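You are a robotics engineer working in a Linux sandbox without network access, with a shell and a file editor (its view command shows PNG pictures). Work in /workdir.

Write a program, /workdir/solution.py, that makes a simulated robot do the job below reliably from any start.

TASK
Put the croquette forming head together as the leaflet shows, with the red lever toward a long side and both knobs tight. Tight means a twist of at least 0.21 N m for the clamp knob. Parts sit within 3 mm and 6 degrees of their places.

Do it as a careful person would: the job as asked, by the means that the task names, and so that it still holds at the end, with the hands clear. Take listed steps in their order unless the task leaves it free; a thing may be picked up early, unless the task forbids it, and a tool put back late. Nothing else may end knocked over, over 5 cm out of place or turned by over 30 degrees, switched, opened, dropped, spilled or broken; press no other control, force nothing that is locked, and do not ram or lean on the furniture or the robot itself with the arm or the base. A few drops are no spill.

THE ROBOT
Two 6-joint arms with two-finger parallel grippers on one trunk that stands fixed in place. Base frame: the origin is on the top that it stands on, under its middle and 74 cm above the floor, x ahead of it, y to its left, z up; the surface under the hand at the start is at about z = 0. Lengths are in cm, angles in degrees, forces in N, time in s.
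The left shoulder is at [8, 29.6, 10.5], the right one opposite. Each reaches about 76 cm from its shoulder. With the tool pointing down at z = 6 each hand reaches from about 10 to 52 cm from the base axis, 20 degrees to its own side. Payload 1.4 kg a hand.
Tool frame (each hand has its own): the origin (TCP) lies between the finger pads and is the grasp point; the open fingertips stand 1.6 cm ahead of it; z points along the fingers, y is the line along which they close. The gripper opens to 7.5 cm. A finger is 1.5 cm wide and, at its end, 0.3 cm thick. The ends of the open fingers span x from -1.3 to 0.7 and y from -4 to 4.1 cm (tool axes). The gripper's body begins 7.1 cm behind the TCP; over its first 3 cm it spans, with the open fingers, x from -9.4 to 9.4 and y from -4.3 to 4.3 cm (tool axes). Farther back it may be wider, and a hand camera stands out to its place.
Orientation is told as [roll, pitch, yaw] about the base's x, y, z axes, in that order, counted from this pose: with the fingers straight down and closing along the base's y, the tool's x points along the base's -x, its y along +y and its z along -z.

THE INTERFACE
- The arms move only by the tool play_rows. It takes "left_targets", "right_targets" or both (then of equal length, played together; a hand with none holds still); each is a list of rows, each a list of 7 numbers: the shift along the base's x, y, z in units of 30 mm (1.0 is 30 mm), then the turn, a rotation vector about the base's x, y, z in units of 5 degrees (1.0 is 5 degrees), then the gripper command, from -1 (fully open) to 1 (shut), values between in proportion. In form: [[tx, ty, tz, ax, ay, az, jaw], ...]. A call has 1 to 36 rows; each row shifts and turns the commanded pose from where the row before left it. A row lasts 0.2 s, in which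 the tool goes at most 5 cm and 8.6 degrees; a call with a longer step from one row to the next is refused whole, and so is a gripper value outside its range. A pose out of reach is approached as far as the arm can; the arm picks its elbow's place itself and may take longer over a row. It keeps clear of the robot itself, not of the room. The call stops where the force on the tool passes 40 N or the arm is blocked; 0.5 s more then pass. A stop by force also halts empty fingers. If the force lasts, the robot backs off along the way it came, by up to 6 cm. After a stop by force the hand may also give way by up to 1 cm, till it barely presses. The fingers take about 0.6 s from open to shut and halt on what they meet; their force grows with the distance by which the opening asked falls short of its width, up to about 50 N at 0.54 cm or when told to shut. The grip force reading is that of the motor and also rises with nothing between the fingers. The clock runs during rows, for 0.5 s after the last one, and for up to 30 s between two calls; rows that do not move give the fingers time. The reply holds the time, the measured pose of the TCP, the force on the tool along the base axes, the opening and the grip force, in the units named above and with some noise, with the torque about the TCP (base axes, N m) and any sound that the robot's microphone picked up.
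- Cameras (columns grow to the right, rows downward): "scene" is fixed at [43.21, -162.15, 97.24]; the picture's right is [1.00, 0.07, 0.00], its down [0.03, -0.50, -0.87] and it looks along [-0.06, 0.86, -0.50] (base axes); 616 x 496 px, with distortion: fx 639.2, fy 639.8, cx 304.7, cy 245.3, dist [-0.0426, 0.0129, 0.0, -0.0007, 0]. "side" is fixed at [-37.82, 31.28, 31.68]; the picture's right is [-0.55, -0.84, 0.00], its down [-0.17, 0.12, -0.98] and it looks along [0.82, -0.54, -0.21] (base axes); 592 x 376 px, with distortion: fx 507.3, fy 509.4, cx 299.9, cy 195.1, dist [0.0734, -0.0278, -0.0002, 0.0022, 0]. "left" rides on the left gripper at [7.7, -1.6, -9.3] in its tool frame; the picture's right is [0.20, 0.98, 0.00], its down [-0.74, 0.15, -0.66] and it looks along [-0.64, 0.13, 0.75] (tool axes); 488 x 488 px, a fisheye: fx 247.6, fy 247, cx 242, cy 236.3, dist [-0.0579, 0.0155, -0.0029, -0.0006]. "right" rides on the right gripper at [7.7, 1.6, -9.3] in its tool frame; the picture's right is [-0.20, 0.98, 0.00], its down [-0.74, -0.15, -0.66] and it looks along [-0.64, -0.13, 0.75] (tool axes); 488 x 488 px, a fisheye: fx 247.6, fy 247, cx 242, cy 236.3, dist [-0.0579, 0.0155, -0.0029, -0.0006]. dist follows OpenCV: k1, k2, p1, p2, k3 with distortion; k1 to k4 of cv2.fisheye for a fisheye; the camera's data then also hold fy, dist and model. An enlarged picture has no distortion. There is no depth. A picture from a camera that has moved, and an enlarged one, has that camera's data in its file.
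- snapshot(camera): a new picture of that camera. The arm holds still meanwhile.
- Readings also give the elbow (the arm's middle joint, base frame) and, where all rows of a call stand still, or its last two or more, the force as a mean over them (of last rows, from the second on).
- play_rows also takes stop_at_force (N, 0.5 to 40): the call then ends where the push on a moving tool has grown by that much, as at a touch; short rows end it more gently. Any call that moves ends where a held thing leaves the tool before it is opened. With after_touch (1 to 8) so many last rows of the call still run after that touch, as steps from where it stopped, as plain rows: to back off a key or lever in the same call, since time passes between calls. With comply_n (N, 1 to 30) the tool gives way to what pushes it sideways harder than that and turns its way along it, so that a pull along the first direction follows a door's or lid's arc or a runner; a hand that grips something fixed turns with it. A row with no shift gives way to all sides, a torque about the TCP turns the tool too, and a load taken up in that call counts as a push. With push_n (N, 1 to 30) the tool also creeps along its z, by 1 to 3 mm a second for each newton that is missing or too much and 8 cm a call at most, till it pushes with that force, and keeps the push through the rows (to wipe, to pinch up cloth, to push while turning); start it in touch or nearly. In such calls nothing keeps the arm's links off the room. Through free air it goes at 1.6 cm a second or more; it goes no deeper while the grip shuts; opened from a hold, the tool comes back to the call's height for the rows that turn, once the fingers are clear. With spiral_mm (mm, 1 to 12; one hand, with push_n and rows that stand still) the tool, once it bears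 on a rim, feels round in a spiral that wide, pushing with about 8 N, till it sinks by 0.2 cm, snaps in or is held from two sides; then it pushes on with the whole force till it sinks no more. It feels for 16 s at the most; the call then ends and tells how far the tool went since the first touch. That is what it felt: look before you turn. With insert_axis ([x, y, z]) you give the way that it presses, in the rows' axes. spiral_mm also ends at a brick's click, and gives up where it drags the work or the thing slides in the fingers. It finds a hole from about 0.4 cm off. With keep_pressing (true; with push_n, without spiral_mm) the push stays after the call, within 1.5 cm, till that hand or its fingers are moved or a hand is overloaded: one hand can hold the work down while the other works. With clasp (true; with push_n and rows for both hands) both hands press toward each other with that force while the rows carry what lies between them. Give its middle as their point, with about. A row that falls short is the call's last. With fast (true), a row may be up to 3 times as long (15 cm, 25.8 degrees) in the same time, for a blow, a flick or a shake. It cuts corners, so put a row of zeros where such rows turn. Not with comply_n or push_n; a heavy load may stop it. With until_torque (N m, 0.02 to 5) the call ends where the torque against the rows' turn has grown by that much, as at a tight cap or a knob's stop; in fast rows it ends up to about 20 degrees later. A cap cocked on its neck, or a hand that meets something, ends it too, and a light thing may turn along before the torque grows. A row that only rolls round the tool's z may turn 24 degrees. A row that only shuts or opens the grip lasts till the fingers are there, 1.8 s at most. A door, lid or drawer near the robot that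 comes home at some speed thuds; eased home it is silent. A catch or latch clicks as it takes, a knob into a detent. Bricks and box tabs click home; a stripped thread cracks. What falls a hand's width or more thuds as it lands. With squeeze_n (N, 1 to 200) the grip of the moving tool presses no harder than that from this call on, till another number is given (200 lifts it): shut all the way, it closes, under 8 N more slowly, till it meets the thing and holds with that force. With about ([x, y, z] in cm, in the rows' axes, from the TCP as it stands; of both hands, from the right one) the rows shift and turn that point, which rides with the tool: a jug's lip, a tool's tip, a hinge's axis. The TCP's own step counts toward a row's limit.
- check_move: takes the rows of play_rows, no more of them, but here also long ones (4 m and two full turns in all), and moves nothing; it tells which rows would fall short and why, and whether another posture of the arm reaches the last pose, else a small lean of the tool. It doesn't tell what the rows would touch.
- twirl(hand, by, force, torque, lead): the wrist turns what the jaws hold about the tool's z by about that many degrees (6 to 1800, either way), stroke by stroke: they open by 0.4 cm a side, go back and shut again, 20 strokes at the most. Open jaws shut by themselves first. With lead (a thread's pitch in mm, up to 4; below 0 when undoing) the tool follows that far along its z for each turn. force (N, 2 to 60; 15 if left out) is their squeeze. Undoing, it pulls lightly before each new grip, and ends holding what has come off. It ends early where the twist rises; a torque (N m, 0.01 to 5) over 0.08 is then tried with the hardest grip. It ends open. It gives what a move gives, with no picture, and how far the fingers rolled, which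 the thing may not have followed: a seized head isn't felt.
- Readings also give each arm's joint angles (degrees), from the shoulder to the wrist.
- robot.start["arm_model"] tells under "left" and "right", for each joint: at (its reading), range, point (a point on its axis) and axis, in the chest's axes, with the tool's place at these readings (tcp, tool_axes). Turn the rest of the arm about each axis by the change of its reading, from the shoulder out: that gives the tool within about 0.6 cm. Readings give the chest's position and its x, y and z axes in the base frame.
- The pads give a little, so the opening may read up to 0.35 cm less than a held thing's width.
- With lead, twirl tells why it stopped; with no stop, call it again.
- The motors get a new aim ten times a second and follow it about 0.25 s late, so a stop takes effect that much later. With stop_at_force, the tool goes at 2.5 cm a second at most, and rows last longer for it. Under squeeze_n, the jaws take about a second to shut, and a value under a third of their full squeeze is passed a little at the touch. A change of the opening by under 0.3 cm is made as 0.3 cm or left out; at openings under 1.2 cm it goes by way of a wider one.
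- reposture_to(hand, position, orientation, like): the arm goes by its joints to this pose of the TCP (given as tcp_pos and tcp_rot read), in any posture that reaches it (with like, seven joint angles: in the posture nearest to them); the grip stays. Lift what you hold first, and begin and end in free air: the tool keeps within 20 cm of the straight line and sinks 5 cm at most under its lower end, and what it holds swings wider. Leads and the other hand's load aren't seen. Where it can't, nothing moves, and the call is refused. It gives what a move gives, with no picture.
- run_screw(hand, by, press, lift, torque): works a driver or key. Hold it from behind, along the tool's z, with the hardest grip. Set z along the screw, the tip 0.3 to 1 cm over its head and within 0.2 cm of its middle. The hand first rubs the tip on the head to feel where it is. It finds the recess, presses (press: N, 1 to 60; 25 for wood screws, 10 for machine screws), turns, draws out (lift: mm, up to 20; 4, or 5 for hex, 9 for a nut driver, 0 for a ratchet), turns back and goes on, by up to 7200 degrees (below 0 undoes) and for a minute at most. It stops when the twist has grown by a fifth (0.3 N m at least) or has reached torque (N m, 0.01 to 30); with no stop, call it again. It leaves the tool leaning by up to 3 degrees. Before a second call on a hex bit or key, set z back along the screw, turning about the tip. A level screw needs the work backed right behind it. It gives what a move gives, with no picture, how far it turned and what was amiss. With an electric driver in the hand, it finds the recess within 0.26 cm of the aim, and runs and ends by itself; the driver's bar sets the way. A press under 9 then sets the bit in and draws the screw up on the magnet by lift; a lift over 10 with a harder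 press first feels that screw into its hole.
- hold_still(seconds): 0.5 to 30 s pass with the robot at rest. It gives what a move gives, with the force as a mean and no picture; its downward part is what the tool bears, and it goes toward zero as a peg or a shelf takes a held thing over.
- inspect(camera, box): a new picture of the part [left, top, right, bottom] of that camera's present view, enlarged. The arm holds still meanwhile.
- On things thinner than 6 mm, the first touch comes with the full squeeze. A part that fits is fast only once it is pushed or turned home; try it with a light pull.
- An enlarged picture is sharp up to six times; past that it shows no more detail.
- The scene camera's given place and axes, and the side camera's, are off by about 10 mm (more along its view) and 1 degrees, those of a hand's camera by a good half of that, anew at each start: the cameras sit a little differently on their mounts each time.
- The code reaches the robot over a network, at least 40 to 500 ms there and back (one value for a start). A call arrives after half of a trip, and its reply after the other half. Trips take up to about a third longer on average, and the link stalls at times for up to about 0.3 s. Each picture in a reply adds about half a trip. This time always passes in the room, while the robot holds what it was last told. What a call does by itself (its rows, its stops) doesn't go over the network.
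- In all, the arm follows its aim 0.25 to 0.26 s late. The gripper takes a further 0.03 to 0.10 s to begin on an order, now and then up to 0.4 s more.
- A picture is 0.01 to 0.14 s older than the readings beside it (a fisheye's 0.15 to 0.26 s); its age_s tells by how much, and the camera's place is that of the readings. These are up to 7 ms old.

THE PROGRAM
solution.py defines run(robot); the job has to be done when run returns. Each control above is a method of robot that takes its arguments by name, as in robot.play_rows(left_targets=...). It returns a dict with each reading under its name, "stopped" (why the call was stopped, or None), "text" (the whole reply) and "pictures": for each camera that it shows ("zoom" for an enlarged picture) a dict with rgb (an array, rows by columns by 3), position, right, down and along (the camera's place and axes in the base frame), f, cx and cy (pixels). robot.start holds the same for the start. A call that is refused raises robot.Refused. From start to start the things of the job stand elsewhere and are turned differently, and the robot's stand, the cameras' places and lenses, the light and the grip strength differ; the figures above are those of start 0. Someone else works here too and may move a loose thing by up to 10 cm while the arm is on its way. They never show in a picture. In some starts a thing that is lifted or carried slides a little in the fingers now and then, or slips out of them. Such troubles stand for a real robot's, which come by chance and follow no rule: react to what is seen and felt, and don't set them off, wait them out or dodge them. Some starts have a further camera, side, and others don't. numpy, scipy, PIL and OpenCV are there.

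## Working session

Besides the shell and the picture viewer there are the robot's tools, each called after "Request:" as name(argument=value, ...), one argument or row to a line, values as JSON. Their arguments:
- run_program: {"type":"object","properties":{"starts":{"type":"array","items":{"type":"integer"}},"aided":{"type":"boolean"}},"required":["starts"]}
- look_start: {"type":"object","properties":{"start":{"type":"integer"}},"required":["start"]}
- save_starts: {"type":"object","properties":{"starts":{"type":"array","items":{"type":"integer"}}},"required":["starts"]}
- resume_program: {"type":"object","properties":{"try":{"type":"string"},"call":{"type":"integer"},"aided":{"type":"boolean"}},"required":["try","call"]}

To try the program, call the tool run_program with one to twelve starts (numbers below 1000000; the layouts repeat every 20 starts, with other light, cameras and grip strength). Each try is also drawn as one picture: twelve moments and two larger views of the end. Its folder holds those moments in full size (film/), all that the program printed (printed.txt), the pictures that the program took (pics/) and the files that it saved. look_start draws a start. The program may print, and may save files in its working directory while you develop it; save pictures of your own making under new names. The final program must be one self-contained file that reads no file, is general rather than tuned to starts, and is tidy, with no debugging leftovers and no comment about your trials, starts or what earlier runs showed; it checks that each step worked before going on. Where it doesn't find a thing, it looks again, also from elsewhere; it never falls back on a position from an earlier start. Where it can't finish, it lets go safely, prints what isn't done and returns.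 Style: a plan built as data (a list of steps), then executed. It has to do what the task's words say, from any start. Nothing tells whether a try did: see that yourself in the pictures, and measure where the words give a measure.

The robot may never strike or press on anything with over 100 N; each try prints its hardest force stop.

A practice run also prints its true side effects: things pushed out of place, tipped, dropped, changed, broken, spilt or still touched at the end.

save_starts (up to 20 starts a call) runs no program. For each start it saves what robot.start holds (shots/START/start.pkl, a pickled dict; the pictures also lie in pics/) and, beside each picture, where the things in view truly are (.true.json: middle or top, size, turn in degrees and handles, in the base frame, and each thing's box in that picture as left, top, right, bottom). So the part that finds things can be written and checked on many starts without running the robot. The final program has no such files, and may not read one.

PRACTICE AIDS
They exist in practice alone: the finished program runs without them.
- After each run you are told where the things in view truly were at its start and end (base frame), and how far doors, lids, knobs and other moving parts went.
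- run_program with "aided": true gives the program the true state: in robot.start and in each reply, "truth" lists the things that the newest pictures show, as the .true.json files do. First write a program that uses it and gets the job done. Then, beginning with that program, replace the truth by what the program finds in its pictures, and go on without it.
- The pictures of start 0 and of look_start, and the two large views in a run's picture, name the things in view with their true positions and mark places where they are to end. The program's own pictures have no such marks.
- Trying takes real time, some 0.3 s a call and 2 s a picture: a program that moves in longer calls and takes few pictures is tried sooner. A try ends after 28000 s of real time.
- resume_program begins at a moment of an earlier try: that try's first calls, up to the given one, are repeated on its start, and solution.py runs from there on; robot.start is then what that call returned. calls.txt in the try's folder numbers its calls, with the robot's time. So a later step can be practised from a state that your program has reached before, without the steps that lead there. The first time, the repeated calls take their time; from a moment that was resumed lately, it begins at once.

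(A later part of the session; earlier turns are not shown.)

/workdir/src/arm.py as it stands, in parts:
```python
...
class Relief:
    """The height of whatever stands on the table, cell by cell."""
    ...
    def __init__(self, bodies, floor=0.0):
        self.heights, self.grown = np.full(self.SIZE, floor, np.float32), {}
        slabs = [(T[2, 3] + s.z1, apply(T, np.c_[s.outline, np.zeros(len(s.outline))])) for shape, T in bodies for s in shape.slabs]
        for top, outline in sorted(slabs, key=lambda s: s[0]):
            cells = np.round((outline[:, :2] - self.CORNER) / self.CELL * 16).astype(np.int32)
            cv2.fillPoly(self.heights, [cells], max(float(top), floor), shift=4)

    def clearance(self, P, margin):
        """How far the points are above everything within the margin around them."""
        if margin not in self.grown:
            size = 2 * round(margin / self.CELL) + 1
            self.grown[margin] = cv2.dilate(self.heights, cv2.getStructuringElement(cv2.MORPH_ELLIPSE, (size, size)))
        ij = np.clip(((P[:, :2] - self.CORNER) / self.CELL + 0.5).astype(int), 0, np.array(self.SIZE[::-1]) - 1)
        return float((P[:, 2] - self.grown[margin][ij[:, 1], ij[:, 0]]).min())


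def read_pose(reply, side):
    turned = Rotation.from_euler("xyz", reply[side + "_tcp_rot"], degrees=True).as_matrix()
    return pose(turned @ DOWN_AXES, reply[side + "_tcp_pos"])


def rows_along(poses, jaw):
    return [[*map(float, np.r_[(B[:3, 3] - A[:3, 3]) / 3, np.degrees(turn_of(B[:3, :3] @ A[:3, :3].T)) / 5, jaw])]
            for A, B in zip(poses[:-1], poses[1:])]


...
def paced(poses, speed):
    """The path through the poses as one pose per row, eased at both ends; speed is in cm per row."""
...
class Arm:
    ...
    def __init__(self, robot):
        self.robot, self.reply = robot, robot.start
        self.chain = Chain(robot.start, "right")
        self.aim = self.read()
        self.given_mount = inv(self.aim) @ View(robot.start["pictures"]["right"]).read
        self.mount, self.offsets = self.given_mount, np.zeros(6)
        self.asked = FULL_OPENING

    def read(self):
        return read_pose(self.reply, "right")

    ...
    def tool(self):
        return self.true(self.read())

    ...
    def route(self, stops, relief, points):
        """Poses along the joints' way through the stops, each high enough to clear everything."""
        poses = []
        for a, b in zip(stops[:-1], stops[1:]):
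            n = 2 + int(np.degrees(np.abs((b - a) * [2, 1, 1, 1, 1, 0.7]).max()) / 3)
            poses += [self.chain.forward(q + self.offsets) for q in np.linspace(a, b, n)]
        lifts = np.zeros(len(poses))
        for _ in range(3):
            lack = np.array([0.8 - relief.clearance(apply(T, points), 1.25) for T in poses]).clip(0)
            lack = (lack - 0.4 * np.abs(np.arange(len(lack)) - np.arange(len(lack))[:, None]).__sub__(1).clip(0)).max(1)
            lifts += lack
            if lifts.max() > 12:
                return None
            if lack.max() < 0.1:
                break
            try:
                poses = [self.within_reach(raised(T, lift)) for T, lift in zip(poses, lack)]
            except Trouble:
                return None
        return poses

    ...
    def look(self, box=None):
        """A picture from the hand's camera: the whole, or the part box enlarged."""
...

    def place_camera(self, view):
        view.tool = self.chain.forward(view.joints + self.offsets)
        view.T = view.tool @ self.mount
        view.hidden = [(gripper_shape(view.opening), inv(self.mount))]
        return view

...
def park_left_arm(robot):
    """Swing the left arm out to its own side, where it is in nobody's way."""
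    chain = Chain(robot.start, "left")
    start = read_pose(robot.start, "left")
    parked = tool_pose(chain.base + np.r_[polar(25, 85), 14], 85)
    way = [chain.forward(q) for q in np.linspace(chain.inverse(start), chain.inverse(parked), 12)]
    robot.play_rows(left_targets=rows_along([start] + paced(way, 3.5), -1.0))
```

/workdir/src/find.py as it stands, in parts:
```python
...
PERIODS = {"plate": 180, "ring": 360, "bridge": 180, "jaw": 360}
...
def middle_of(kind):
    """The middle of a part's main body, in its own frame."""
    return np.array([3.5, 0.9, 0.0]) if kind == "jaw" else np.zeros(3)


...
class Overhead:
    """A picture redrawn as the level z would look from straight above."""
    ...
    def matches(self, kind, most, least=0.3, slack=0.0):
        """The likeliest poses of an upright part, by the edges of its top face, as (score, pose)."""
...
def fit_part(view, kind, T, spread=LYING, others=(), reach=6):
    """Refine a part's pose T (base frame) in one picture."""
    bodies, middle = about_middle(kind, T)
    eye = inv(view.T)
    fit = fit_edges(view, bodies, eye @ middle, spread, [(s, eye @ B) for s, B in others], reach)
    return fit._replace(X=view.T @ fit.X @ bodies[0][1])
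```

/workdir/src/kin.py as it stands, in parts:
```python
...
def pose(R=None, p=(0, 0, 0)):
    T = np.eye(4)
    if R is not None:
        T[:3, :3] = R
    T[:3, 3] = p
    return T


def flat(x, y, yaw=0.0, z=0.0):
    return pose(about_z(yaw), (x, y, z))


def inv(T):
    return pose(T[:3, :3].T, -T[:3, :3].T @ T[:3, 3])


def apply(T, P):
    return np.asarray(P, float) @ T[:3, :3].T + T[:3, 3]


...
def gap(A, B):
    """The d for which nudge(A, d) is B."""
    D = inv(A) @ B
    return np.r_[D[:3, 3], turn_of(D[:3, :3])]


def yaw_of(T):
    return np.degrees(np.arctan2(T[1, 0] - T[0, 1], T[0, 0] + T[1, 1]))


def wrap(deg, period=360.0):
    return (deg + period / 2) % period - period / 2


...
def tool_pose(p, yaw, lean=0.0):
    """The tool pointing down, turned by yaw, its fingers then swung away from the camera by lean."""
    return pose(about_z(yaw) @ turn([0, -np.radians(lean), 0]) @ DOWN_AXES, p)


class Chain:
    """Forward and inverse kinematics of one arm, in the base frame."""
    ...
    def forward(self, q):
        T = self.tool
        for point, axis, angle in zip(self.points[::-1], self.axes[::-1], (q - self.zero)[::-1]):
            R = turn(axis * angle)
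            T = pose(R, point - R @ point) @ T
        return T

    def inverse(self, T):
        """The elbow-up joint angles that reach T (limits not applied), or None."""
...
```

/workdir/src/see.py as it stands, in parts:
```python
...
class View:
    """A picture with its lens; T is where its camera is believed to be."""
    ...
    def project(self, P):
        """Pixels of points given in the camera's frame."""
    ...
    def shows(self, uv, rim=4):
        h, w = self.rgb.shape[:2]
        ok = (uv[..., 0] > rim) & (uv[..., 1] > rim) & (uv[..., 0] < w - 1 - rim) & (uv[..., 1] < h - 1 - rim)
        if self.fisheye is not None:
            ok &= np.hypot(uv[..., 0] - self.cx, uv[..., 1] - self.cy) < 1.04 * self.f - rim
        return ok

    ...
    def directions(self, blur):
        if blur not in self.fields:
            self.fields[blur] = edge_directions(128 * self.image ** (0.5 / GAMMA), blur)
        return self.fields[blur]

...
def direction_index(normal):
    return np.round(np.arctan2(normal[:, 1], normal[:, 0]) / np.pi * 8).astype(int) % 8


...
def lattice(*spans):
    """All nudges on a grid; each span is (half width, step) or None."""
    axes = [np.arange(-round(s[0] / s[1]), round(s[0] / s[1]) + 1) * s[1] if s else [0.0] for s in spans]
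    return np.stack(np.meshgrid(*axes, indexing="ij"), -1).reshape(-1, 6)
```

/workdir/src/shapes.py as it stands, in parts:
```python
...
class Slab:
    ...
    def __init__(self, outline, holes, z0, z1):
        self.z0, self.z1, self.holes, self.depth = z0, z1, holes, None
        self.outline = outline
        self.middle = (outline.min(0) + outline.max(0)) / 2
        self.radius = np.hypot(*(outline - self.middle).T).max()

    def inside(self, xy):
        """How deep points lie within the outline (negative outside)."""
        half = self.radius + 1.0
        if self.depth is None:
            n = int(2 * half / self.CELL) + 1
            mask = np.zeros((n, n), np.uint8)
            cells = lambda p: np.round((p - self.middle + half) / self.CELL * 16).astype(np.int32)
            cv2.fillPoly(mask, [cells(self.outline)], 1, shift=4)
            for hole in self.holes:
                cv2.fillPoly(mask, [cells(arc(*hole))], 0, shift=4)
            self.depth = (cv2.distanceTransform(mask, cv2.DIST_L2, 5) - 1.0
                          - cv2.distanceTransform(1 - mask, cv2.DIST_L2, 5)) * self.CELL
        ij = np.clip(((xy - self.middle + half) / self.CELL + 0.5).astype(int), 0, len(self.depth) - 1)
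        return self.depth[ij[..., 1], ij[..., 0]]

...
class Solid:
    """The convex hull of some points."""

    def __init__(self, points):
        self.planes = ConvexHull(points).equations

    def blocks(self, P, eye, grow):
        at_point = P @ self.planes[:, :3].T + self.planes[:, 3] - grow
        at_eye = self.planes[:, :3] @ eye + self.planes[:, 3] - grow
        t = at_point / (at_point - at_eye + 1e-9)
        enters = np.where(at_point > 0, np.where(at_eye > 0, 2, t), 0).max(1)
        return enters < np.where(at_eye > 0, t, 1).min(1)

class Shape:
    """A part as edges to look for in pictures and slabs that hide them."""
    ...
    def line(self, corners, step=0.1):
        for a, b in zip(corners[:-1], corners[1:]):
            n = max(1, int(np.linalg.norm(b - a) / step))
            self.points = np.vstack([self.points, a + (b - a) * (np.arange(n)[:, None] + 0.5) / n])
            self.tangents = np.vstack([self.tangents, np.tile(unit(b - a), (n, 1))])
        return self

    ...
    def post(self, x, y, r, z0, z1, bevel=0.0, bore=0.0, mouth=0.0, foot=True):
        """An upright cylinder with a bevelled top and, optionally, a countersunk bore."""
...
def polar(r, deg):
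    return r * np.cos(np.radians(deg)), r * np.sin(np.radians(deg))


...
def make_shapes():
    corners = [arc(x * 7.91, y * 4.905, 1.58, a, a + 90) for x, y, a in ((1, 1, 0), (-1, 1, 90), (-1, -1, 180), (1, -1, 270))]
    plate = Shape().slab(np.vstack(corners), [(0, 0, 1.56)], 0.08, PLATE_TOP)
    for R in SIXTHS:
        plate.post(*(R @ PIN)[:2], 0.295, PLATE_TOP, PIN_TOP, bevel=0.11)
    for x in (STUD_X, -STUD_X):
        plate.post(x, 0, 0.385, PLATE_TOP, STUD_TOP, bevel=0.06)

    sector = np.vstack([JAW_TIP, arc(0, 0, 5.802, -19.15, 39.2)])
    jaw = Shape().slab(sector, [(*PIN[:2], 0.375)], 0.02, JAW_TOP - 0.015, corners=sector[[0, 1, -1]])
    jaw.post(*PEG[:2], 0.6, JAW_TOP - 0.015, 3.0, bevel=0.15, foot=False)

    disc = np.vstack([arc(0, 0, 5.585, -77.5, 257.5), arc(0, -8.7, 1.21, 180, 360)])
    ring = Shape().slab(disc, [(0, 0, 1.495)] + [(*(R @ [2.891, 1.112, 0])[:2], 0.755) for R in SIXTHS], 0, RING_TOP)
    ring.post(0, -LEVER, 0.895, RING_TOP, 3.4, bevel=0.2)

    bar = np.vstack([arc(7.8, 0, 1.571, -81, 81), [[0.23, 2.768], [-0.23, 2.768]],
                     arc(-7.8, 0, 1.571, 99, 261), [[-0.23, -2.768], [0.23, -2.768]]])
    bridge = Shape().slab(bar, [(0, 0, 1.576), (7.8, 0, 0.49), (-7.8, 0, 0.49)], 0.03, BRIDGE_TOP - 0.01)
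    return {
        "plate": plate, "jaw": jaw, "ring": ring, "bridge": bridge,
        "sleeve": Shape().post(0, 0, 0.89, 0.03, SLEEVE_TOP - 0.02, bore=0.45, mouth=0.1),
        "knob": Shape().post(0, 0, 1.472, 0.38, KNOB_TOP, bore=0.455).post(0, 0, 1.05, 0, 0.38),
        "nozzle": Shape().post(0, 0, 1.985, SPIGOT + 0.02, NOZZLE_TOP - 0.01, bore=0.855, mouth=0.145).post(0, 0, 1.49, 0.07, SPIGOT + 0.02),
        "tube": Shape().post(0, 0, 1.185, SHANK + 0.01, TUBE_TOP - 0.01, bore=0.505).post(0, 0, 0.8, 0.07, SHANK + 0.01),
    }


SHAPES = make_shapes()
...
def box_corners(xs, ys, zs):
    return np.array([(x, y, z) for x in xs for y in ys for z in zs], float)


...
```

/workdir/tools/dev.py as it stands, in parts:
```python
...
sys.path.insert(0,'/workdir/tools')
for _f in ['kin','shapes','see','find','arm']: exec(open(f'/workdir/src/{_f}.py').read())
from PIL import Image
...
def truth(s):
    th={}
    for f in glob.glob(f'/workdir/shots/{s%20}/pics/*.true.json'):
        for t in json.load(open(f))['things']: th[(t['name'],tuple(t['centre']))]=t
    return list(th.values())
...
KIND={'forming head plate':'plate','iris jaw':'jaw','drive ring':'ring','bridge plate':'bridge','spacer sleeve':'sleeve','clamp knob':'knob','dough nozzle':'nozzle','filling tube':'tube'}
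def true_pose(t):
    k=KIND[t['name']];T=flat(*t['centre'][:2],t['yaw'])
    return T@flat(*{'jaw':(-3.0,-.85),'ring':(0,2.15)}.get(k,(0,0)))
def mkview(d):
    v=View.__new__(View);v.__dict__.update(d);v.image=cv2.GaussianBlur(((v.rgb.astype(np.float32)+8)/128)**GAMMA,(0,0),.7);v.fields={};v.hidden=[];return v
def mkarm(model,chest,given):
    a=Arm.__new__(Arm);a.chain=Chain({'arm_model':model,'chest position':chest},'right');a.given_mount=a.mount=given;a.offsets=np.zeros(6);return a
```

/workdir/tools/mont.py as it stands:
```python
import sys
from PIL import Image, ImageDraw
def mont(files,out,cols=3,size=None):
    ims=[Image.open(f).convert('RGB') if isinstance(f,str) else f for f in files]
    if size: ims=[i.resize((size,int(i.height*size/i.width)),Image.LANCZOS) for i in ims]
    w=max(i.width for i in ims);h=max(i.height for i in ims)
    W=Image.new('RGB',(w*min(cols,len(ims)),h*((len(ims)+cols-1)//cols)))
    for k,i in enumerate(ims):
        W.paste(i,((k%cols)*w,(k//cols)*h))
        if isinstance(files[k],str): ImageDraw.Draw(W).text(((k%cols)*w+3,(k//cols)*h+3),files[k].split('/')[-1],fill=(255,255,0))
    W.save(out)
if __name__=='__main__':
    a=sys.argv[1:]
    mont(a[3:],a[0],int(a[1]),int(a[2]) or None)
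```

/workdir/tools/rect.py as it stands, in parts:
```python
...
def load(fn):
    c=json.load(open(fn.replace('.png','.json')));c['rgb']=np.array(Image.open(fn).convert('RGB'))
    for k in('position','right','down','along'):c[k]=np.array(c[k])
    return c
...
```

View /tmp/a.png

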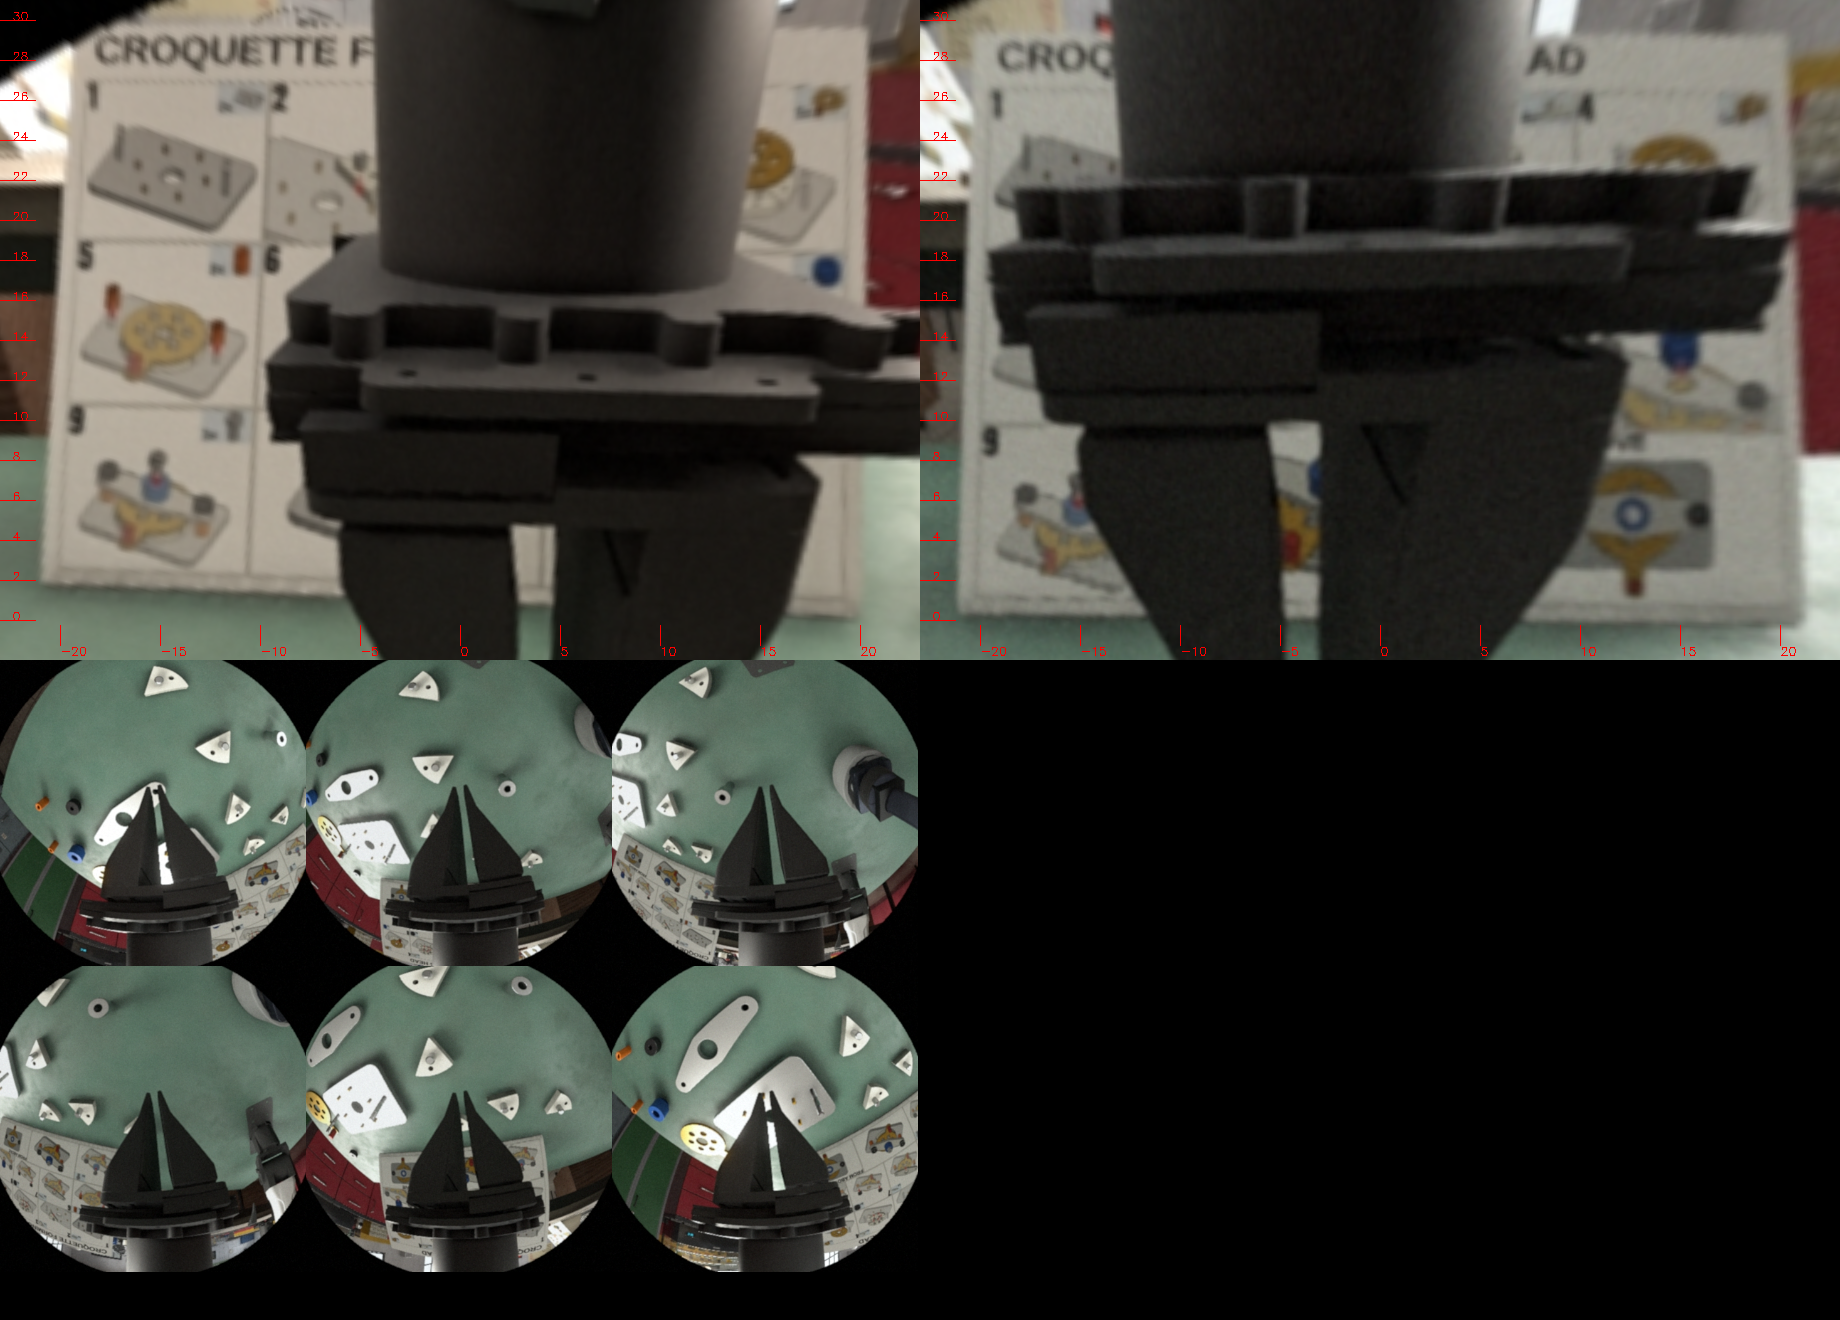

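```bash
cd /workdir && python3 - <<'E'
import re
s=open('src/shapes.py').read()
s=s.replace('''    def inside(self, xy):''','''    def tiers(self):
        """Outlines, each with the height that the body has within it."""
        return [(self.z1, self.outline)]

    def inside(self, xy):''')
s=s.replace('''    def __init__(self, points):
        self.planes = ConvexHull(points).equations
''','''    def __init__(self, points):
        self.points, self.planes = points, ConvexHull(points).equations

    def tiers(self):
        z = self.points[:, 2]
        chords = np.linspace(self.points[:, None], self.points[None], 60).reshape(-1, 3)
        levels = np.arange(z.min(), z.max() - 0.5, 1.0)
        return [(level + 1.0, cv2.convexHull(chords[chords[:, 2] >= level, :2].astype(np.float32))[:, 0]) for level in levels]
''')
s=s.replace('''    return {
        "plate": plate,''','''
    def on_board(x, up):
        return np.array([x, up * np.sin(np.radians(27.3)), up * np.cos(np.radians(27.3))])

    leaflet = Shape().line([on_board(-21, 29.6), on_board(-21, 0), on_board(21, 0), on_board(21, 29.6)], 0.4)
    for up in (9.6, 18.1, 26.5):
        leaflet.line([on_board(-20, up), on_board(20, up)], 1.0)
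    for x in (-10, 0, 10):
        leaflet.line([on_board(x, 1), on_board(x, 26.5)], 1.0)
    leaflet.slabs.append(Solid(np.array([p for x in (-21, 21) for p in (on_board(x, 0), on_board(x, 29.6), (x, 19.3, 0))])))
    return {
        "leaflet": leaflet, "plate": plate,''')
open('src/shapes.py','w').write(s)
a=open('src/arm.py').read()
a=a.replace('''        slabs = [(T[2, 3] + s.z1, apply(T, np.c_[s.outline, np.zeros(len(s.outline))])) for shape, T in bodies for s in shape.slabs]
        for top, outline in sorted(slabs, key=lambda s: s[0]):
            cells = np.round((outline[:, :2] - self.CORNER) / self.CELL * 16).astype(np.int32)
            cv2.fillPoly(self.heights, [cells], max(float(top), floor), shift=4)
''','''        tiers = [apply(T, np.c_[outline, np.full(len(outline), z)])
                 for shape, T in bodies for slab in shape.slabs for z, outline in slab.tiers()]
        for tier in sorted(tiers, key=lambda t: t[:, 2].max()):
            cells = np.round((tier[:, :2] - self.CORNER) / self.CELL * 16).astype(np.int32)
            cv2.fillPoly(self.heights, [cells], max(float(tier[:, 2].max()), floor), shift=4)
''')
a=a.replace('''            lack = (lack - 0.4 * np.abs(np.arange(len(lack)) - np.arange(len(lack))[:, None]).__sub__(1).clip(0)).max(1)
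''','''            apart = np.abs(np.arange(len(lack)) - np.arange(len(lack))[:, None])
            lack = (lack - 0.4 * (apart - 1).clip(0)).max(1)
''')
a=a.replace('''    parked = tool_pose(chain.base + np.r_[polar(25, 85), 14], 85)
    way = [chain.forward(q) for q in np.linspace(chain.inverse(start), chain.inverse(parked), 12)]
    robot.play_rows(left_targets=rows_along([start] + paced(way, 3.5), -1.0))''','''    azimuth = np.degrees(chain.inverse(start)[0])
    way = [start] + [tool_pose(chain.base + np.r_[polar(15, a), 14], a) for a in np.linspace(azimuth, 90, 12)]
    robot.play_rows(left_targets=rows_along([start] + paced(way, 2.5), -1.0))''')
open('src/arm.py','w').write(a)
E
cat >> src/find.py <<'E'


def vote(views, shape, poses, blur):
    """How well the shape's edges agree with all the pictures, for each of the poses."""
    pick = np.linspace(0, len(shape.points) - 1, 110).astype(int)
    ends = np.r_[shape.points[pick], shape.points[pick] + 0.2 * shape.tangents[pick]]
    scores = np.zeros(len(poses))
    for view in views:
        field = view.directions(blur) - view.directions(blur).mean(0)
        X = inv(view.T) @ poses
        uv = view.project((ends @ X[:, :3, :3].transpose(0, 2, 1) + X[:, None, :3, 3]).astype(np.float32))
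        uv, ahead = uv[:, :len(pick)], uv[:, len(pick):]
        kind = (direction_index((ahead - uv).reshape(-1, 2)).reshape(len(poses), -1) + 4) % 8
        at = np.clip(uv + 0.5, 0, len(field[0]) - 1).astype(int)
        scores += (field[kind, at[..., 1], at[..., 0]] * view.shows(uv, 12)).mean(1)
    return scores


def find_leaflet(views, base):
    """The pose of the leaflet, which stands facing the arm's base, and the votes for it."""
    shape, rough = SHAPES["leaflet"], []
    offsets = np.array([flat(x, y) for x in np.arange(-36, 37, 2.0) for y in np.arange(36, 76, 1.5)])
    for yaw in np.arange(-110, 11, 3.0):
        poses = flat(base[0], base[1], yaw) @ offsets
        scores = vote(views, shape, poses, 8)
        rough.append((scores.max(), poses[scores.argmax()]))
    around = np.array([flat(d[0], d[1], d[5]) for d in lattice((2.4, 0.4), (1.6, 0.4), None, None, None, (3, 0.75))])
    poses = np.vstack([T @ around for _, T in sorted(rough, key=lambda r: -r[0])[:5]])
    scores = vote(views, shape, poses, 3)
    return poses[scores.argmax()], scores.max()
E
cat > /tmp/l.py <<'E'
exec(open('/workdir/tools/dev.py').read())
import time
for s in (2,8):
    vs,P,model,chest,given=pickle.load(open(f'/workdir/runs/011_start{s}/views.pkl','rb'));arm=mkarm(model,chest,given)
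    arm.offsets,arm.mount,P,G=pickle.load(open(f'/workdir/runs/011_start{s}/cal.pkl','rb'))
    l=[t for t in truth(s) if t['name']=='forming head leaflet'][0]
    L=G@flat(*l['centre'][:2],l['yaw'])@flat(0,-9.65)
    V=[arm.place_camera(mkview(d)) for d in vs if d['fisheye'] is not None][:8]
    t=time.time();T,sc=find_leaflet(V,arm.chain.base);print(gap(L,T)*[1,1,1,57,57,57],sc,time.time()-t)
    rng=np.random.default_rng(0);ps=np.array([flat(*rng.uniform([20,-50,-110],[80,40,10])) for _ in range(20000)]);ps=ps[np.linalg.norm(ps[:,:2,3]-T[:2,3],axis=1)>8];print(vote(V,SHAPES['leaflet'],ps,3).max())
st=pickle.load(open(f'shots/6/start.pkl','rb'));c=Chain(st,'left');print(np.degrees(c.inverse(read_pose(st,'left'))),c.base,st['left_tcp_pos'],st['left_tcp_rot'])
E
python3 /tmp/l.py
```

```text
[-1.14   1.901  0.     0.     0.    -3.567] 1.1438966244459152 3.774005889892578
0.6892743600765243
[-0.06   0.364  0.     0.     0.     0.387] 1.0010795975103974 3.503696918487549
0.5629489347338676
[-36.079   1.183 106.144  73.518  89.868 -35.977] [ 6.01 30.    0.  ] [23.75, 46.08, 11.36] [-0.6, 0.6, 0.1]
```

```bash
cd /workdir && python3 - <<'E'
a=open('src/arm.py').read()
a=a.replace('''    azimuth = np.degrees(chain.inverse(start)[0])
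    way = [start] + [tool_pose(chain.base + np.r_[polar(15, a), 14], a) for a in np.linspace(azimuth, 90, 12)]''','''    x, y, _ = start[:3, 3] - chain.base
    way = [start] + [tool_pose(chain.base + np.r_[polar(17, a), 14], a) for a in np.linspace(np.degrees(np.arctan2(y, x)), 90, 12)]''')
a=a.replace('''        self.given_mount = inv(self.aim) @ View(robot.start["pictures"]["right"]).read
''','''        self.lens = View(robot.start["pictures"]["right"])
        self.given_mount = inv(self.aim) @ self.lens.read
''')
a=a.replace('''    def place_camera(self, view):''','''    def look_at(self, points, least=130, most=320):
        """An enlarged picture of the points (base frame)."""
        uv = self.lens.project(apply(inv(self.tool() @ self.mount), points))
        half = np.clip(np.ptp(uv, axis=0).max() + 40, least, most) / 2
        middle = np.clip((uv.min(0) + uv.max(0)) / 2, half + 20, len(self.lens.rgb) - half - 20)
        return self.look(np.r_[middle - half, middle + half])

    def place_camera(self, view):''')
a=a.replace("[0.8 - relief.clearance(apply(T, points), 1.25)","[1.3 - relief.clearance(apply(T, points), 1.25)")
open('src/arm.py','w').write(a)
E
cat > src/bench.py <<'E'


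# ---------------------------------------------------------------- what stands on the table

COUNTS = {"plate": 1, "ring": 1, "bridge": 1, "jaw": 6, "nozzle": 1, "knob": 2, "tube": 1, "sleeve": 2}
UNCALIBRATED = np.array([1.5, 1.5, 1.5, 0.08, 0.08, 0.1])
CALIBRATED = np.array([0.5, 0.5, 0.25, 0.012, 0.012, 0.05])
TALLEST_PART = 4.5


class Part:
    """A thing on the table; once it is fitted, seat is its place in the plate's frame."""

    def __init__(self, kind, T):
        self.kind, self.shape, self.T, self.seat = kind, SHAPES[kind], T, None

    def middle(self):
        return apply(self.T, middle_of(self.kind))

    def points(self):
        return apply(self.T, self.shape.points)


def laid_flat(kind, T):
    middle = apply(T, middle_of(kind))
    return flat(middle[0], middle[1], yaw_of(T)) @ pose(p=-middle_of(kind))


class Bench:
    """The map of the table."""

    def __init__(self, base):
        stands = Shape().post(0, 0, 5.0, 0, 4.5).post(0, 0, 3.2, 0, 45)
        for y in (base[1], -base[1]):
            stands.post(base[0], y, 5.2, 0, 22).slab(box_corners((0.5, 9), (y - 10, y + 10), (0,))[[0, 1, 3, 2], :2], [], 0, 0.6)
        self.fixtures, self.parts, self.used = [(stands, np.eye(4))], [], []

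    @property
    def plate(self):
        return self.of("plate")[0]

    def of(self, kind):
        return [p for p in self.parts if p.kind == kind]

    def loose(self, kind):
        return [p for p in self.of(kind) if p.seat is None]

    def missing(self):
        return [kind for kind, count in COUNTS.items() if len(self.of(kind)) < count]

    def bodies(self, *without):
        return self.fixtures + [(p.shape, p.T) for p in self.parts if p not in without]

    def relief(self, *without, floor=0.0):
        return Relief(self.bodies(*without), floor)

    def put_plate(self, T):
        for part in self.parts:
            if part.seat is not None:
                part.T = laid_flat("plate", T) @ part.seat

    def add(self, kind, T):
        part = Part(kind, T)
        part.seat = np.eye(4) if kind == "plate" else None
        self.parts.append(part)
        self.used.append(part.points()[::10, :2])
        return part

    def support(self, views, kind, T):
        """How well the pictures agree that such a part stands at T, and its pose in the best of them."""
        votes, bodies = [], self.bodies()
        for view in views:
            distance = np.linalg.norm(apply(T, middle_of(kind)) - view.T[:3, 3])
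            if distance < 42:
                fit = fit_part(view, kind, T, others=bodies)
                votes.append((min(1.0, (25 / distance) ** 2) * min(1.0, fit.count / enough_edges(kind)) ** 2, fit))
        if not votes:
            return 0.0, T
        best = max(votes, key=lambda v: v[0] * v[1].share)[1]
        return sum(w * fit.share for w, fit in votes) / (sum(w for w, _ in votes) + 0.12), laid_flat(kind, best.X)

    def detect(self, views):
        """Add those of the missing parts that the pictures show."""
        overheads = [Overhead(view) for view in views]
        for kind in self.missing():
            relief, candidates = self.relief(), []
            guesses = [m for overhead in overheads for m in overhead.matches(kind, COUNTS[kind] + 4)]
            for _, T in sorted(guesses, key=lambda m: -m[0]):
                if is_free(relief, kind, T) and not any(same_place(kind, T, U) for _, U in candidates):
                    candidates.append(self.support(views, kind, T))
            for support, T in sorted(candidates, key=lambda c: -c[0]):
                if support > LEAST_SUPPORT and kind in self.missing() and is_free(self.relief(), kind, T):
                    self.add(kind, T)


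LEAST_SUPPORT = 0.5


def enough_edges(kind):
    return min(450, 0.3 * len(SHAPES[kind].points))


def is_free(relief, kind, T):
    """Whether next to nothing else stands where the part would."""
    inner = middle_of(kind) + 0.8 * (SHAPES[kind].points[::8] - middle_of(kind))
    return np.mean(relief.under(apply(T, inner), 0.0) > 0.1) < 0.1


def same_place(kind, A, B):
    near = np.linalg.norm(apply(A, middle_of(kind)) - apply(B, middle_of(kind))) < 0.8
    return near and (kind not in PERIODS or abs(wrap(yaw_of(A) - yaw_of(B), PERIODS[kind])) < 10)
E
python3 - <<'E'
a=open('/workdir/src/arm.py').read()
old=a[a.index('    def clearance(self, P, margin):'):a.index('def read_pose')]
a=a.replace(old,'''    def under(self, P, margin):
        """The greatest height within the margin around each point."""
        if margin not in self.grown:
            size = 2 * round(margin / self.CELL) + 1
            self.grown[margin] = cv2.dilate(self.heights, cv2.getStructuringElement(cv2.MORPH_ELLIPSE, (size, size)))
        ij = np.clip(((P[:, :2] - self.CORNER) / self.CELL + 0.5).astype(int), 0, np.array(self.SIZE[::-1]) - 1)
        return self.grown[margin][ij[:, 1], ij[:, 0]]

    def clearance(self, P, margin):
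        return float((P[:, 2] - self.under(P, margin)).min())


''')
open('/workdir/src/arm.py','w').write(a)
d=open('/workdir/tools/dev.py').read().replace("'find','arm']","'find','arm','bench']")
open('/workdir/tools/dev.py','w').write(d)
E
cat > tools/t13.py <<'E'
exec(open('/workdir/tools/dev.py').read())
import time
for s in (2,8):
    vs,P,model,chest,given=pickle.load(open(f'/workdir/runs/011_start{s}/views.pkl','rb'));arm=mkarm(model,chest,given)
    arm.offsets,arm.mount,P,G=pickle.load(open(f'/workdir/runs/011_start{s}/cal.pkl','rb'))
    V=[arm.place_camera(mkview(d)) for d in vs if d['fisheye'] is not None]
    TR=[(KIND[t['name']],G@true_pose(t)) for t in truth(s) if t['name'] in KIND]
    b=Bench(arm.chain.base);b.add('plate',P);b.fixtures.append((SHAPES['leaflet'],find_leaflet(V[:8],arm.chain.base)[0]))
    sup=b.support;L=[]
    def support(views,kind,T):
        r=sup(views,kind,T);L.append((kind,round(r[0],2),any(k==kind and same_place(k,r[1],U) for k,U in TR)));return r
    b.support=support
    t=time.time();b.detect(V);print(time.time()-t,b.missing(),len(L))
    for k in COUNTS:print(k,sorted([float(l[1]) for l in L if l[0]==k and l[2]]),sorted([float(l[1]) for l in L if l[0]==k and not l[2]])[-4:],[round(min(float(np.linalg.norm(p.middle()-apply(U,middle_of(k)))) for kk,U in TR if kk==k),1) for p in b.of(k)])
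E
python3 tools/t13.py
```

```text
12.752889156341553 [] 159
plate [] [] [0.0]
ring [0.29, 0.34, 0.37, 0.4, 0.52, 0.58, 0.59, 0.6, 0.61, 0.61] [0.44, 0.69, 0.73, 0.73] [0.8]
bridge [0.31, 0.35, 0.37, 0.41, 0.47, 0.49, 0.51, 0.66, 0.66, 0.67, 0.69, 0.69, 0.7, 0.74, 0.75, 0.75] [0.25, 0.25, 0.27, 0.28] [0.3]
jaw [0.33, 0.34, 0.36, 0.42, 0.44, 0.57, 0.61, 0.63, 0.64, 0.67, 0.7, 0.72, 0.73] [0.41, 0.42, 0.42, 0.43] [0.2, 0.1, 0.2, 0.3, 0.1, 0.2]
nozzle [] [0.2, 0.23, 0.26, 0.7] [0.9]
knob [0.41, 0.55, 0.72, 0.73, 0.73] [0.3, 0.33, 0.33, 0.42] [0.6, 0.5]
tube [0.6] [0.3, 0.3, 0.3, 0.35] [0.3]
sleeve [0.61, 0.73, 0.75] [0.23, 0.25, 0.26, 0.29] [0.3, 0.3]
14.308404207229614 [] 159
plate [] [] [0.0]
ring [0.29, 0.3, 0.4, 0.4, 0.42, 0.51, 0.52, 0.55, 0.56, 0.63, 0.71, 0.71] [0.34, 0.35, 0.44, 0.56] [0.2]
bridge [0.31, 0.54, 0.62, 0.64, 0.66, 0.67, 0.72, 0.72, 0.72] [0.4, 0.42, 0.42, 0.58] [0.1]
jaw [0.35, 0.43, 0.44, 0.46, 0.47, 0.47, 0.48, 0.48, 0.5, 0.5, 0.54, 0.65, 0.66, 0.67, 0.67, 0.69, 0.7, 0.72] [0.44, 0.45, 0.49, 0.49] [0.1, 0.0, 0.3, 0.3, 0.1, 0.1]
nozzle [0.68] [0.19, 0.2, 0.23, 0.25] [0.2]
knob [0.67, 0.74] [0.36, 0.36, 0.4, 0.49] [0.2, 0.3]
tube [0.64] [0.28, 0.3, 0.31, 0.34] [0.4]
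sleeve [0.74, 0.75] [0.24, 0.24, 0.25, 0.3] [0.3, 0.4]
```

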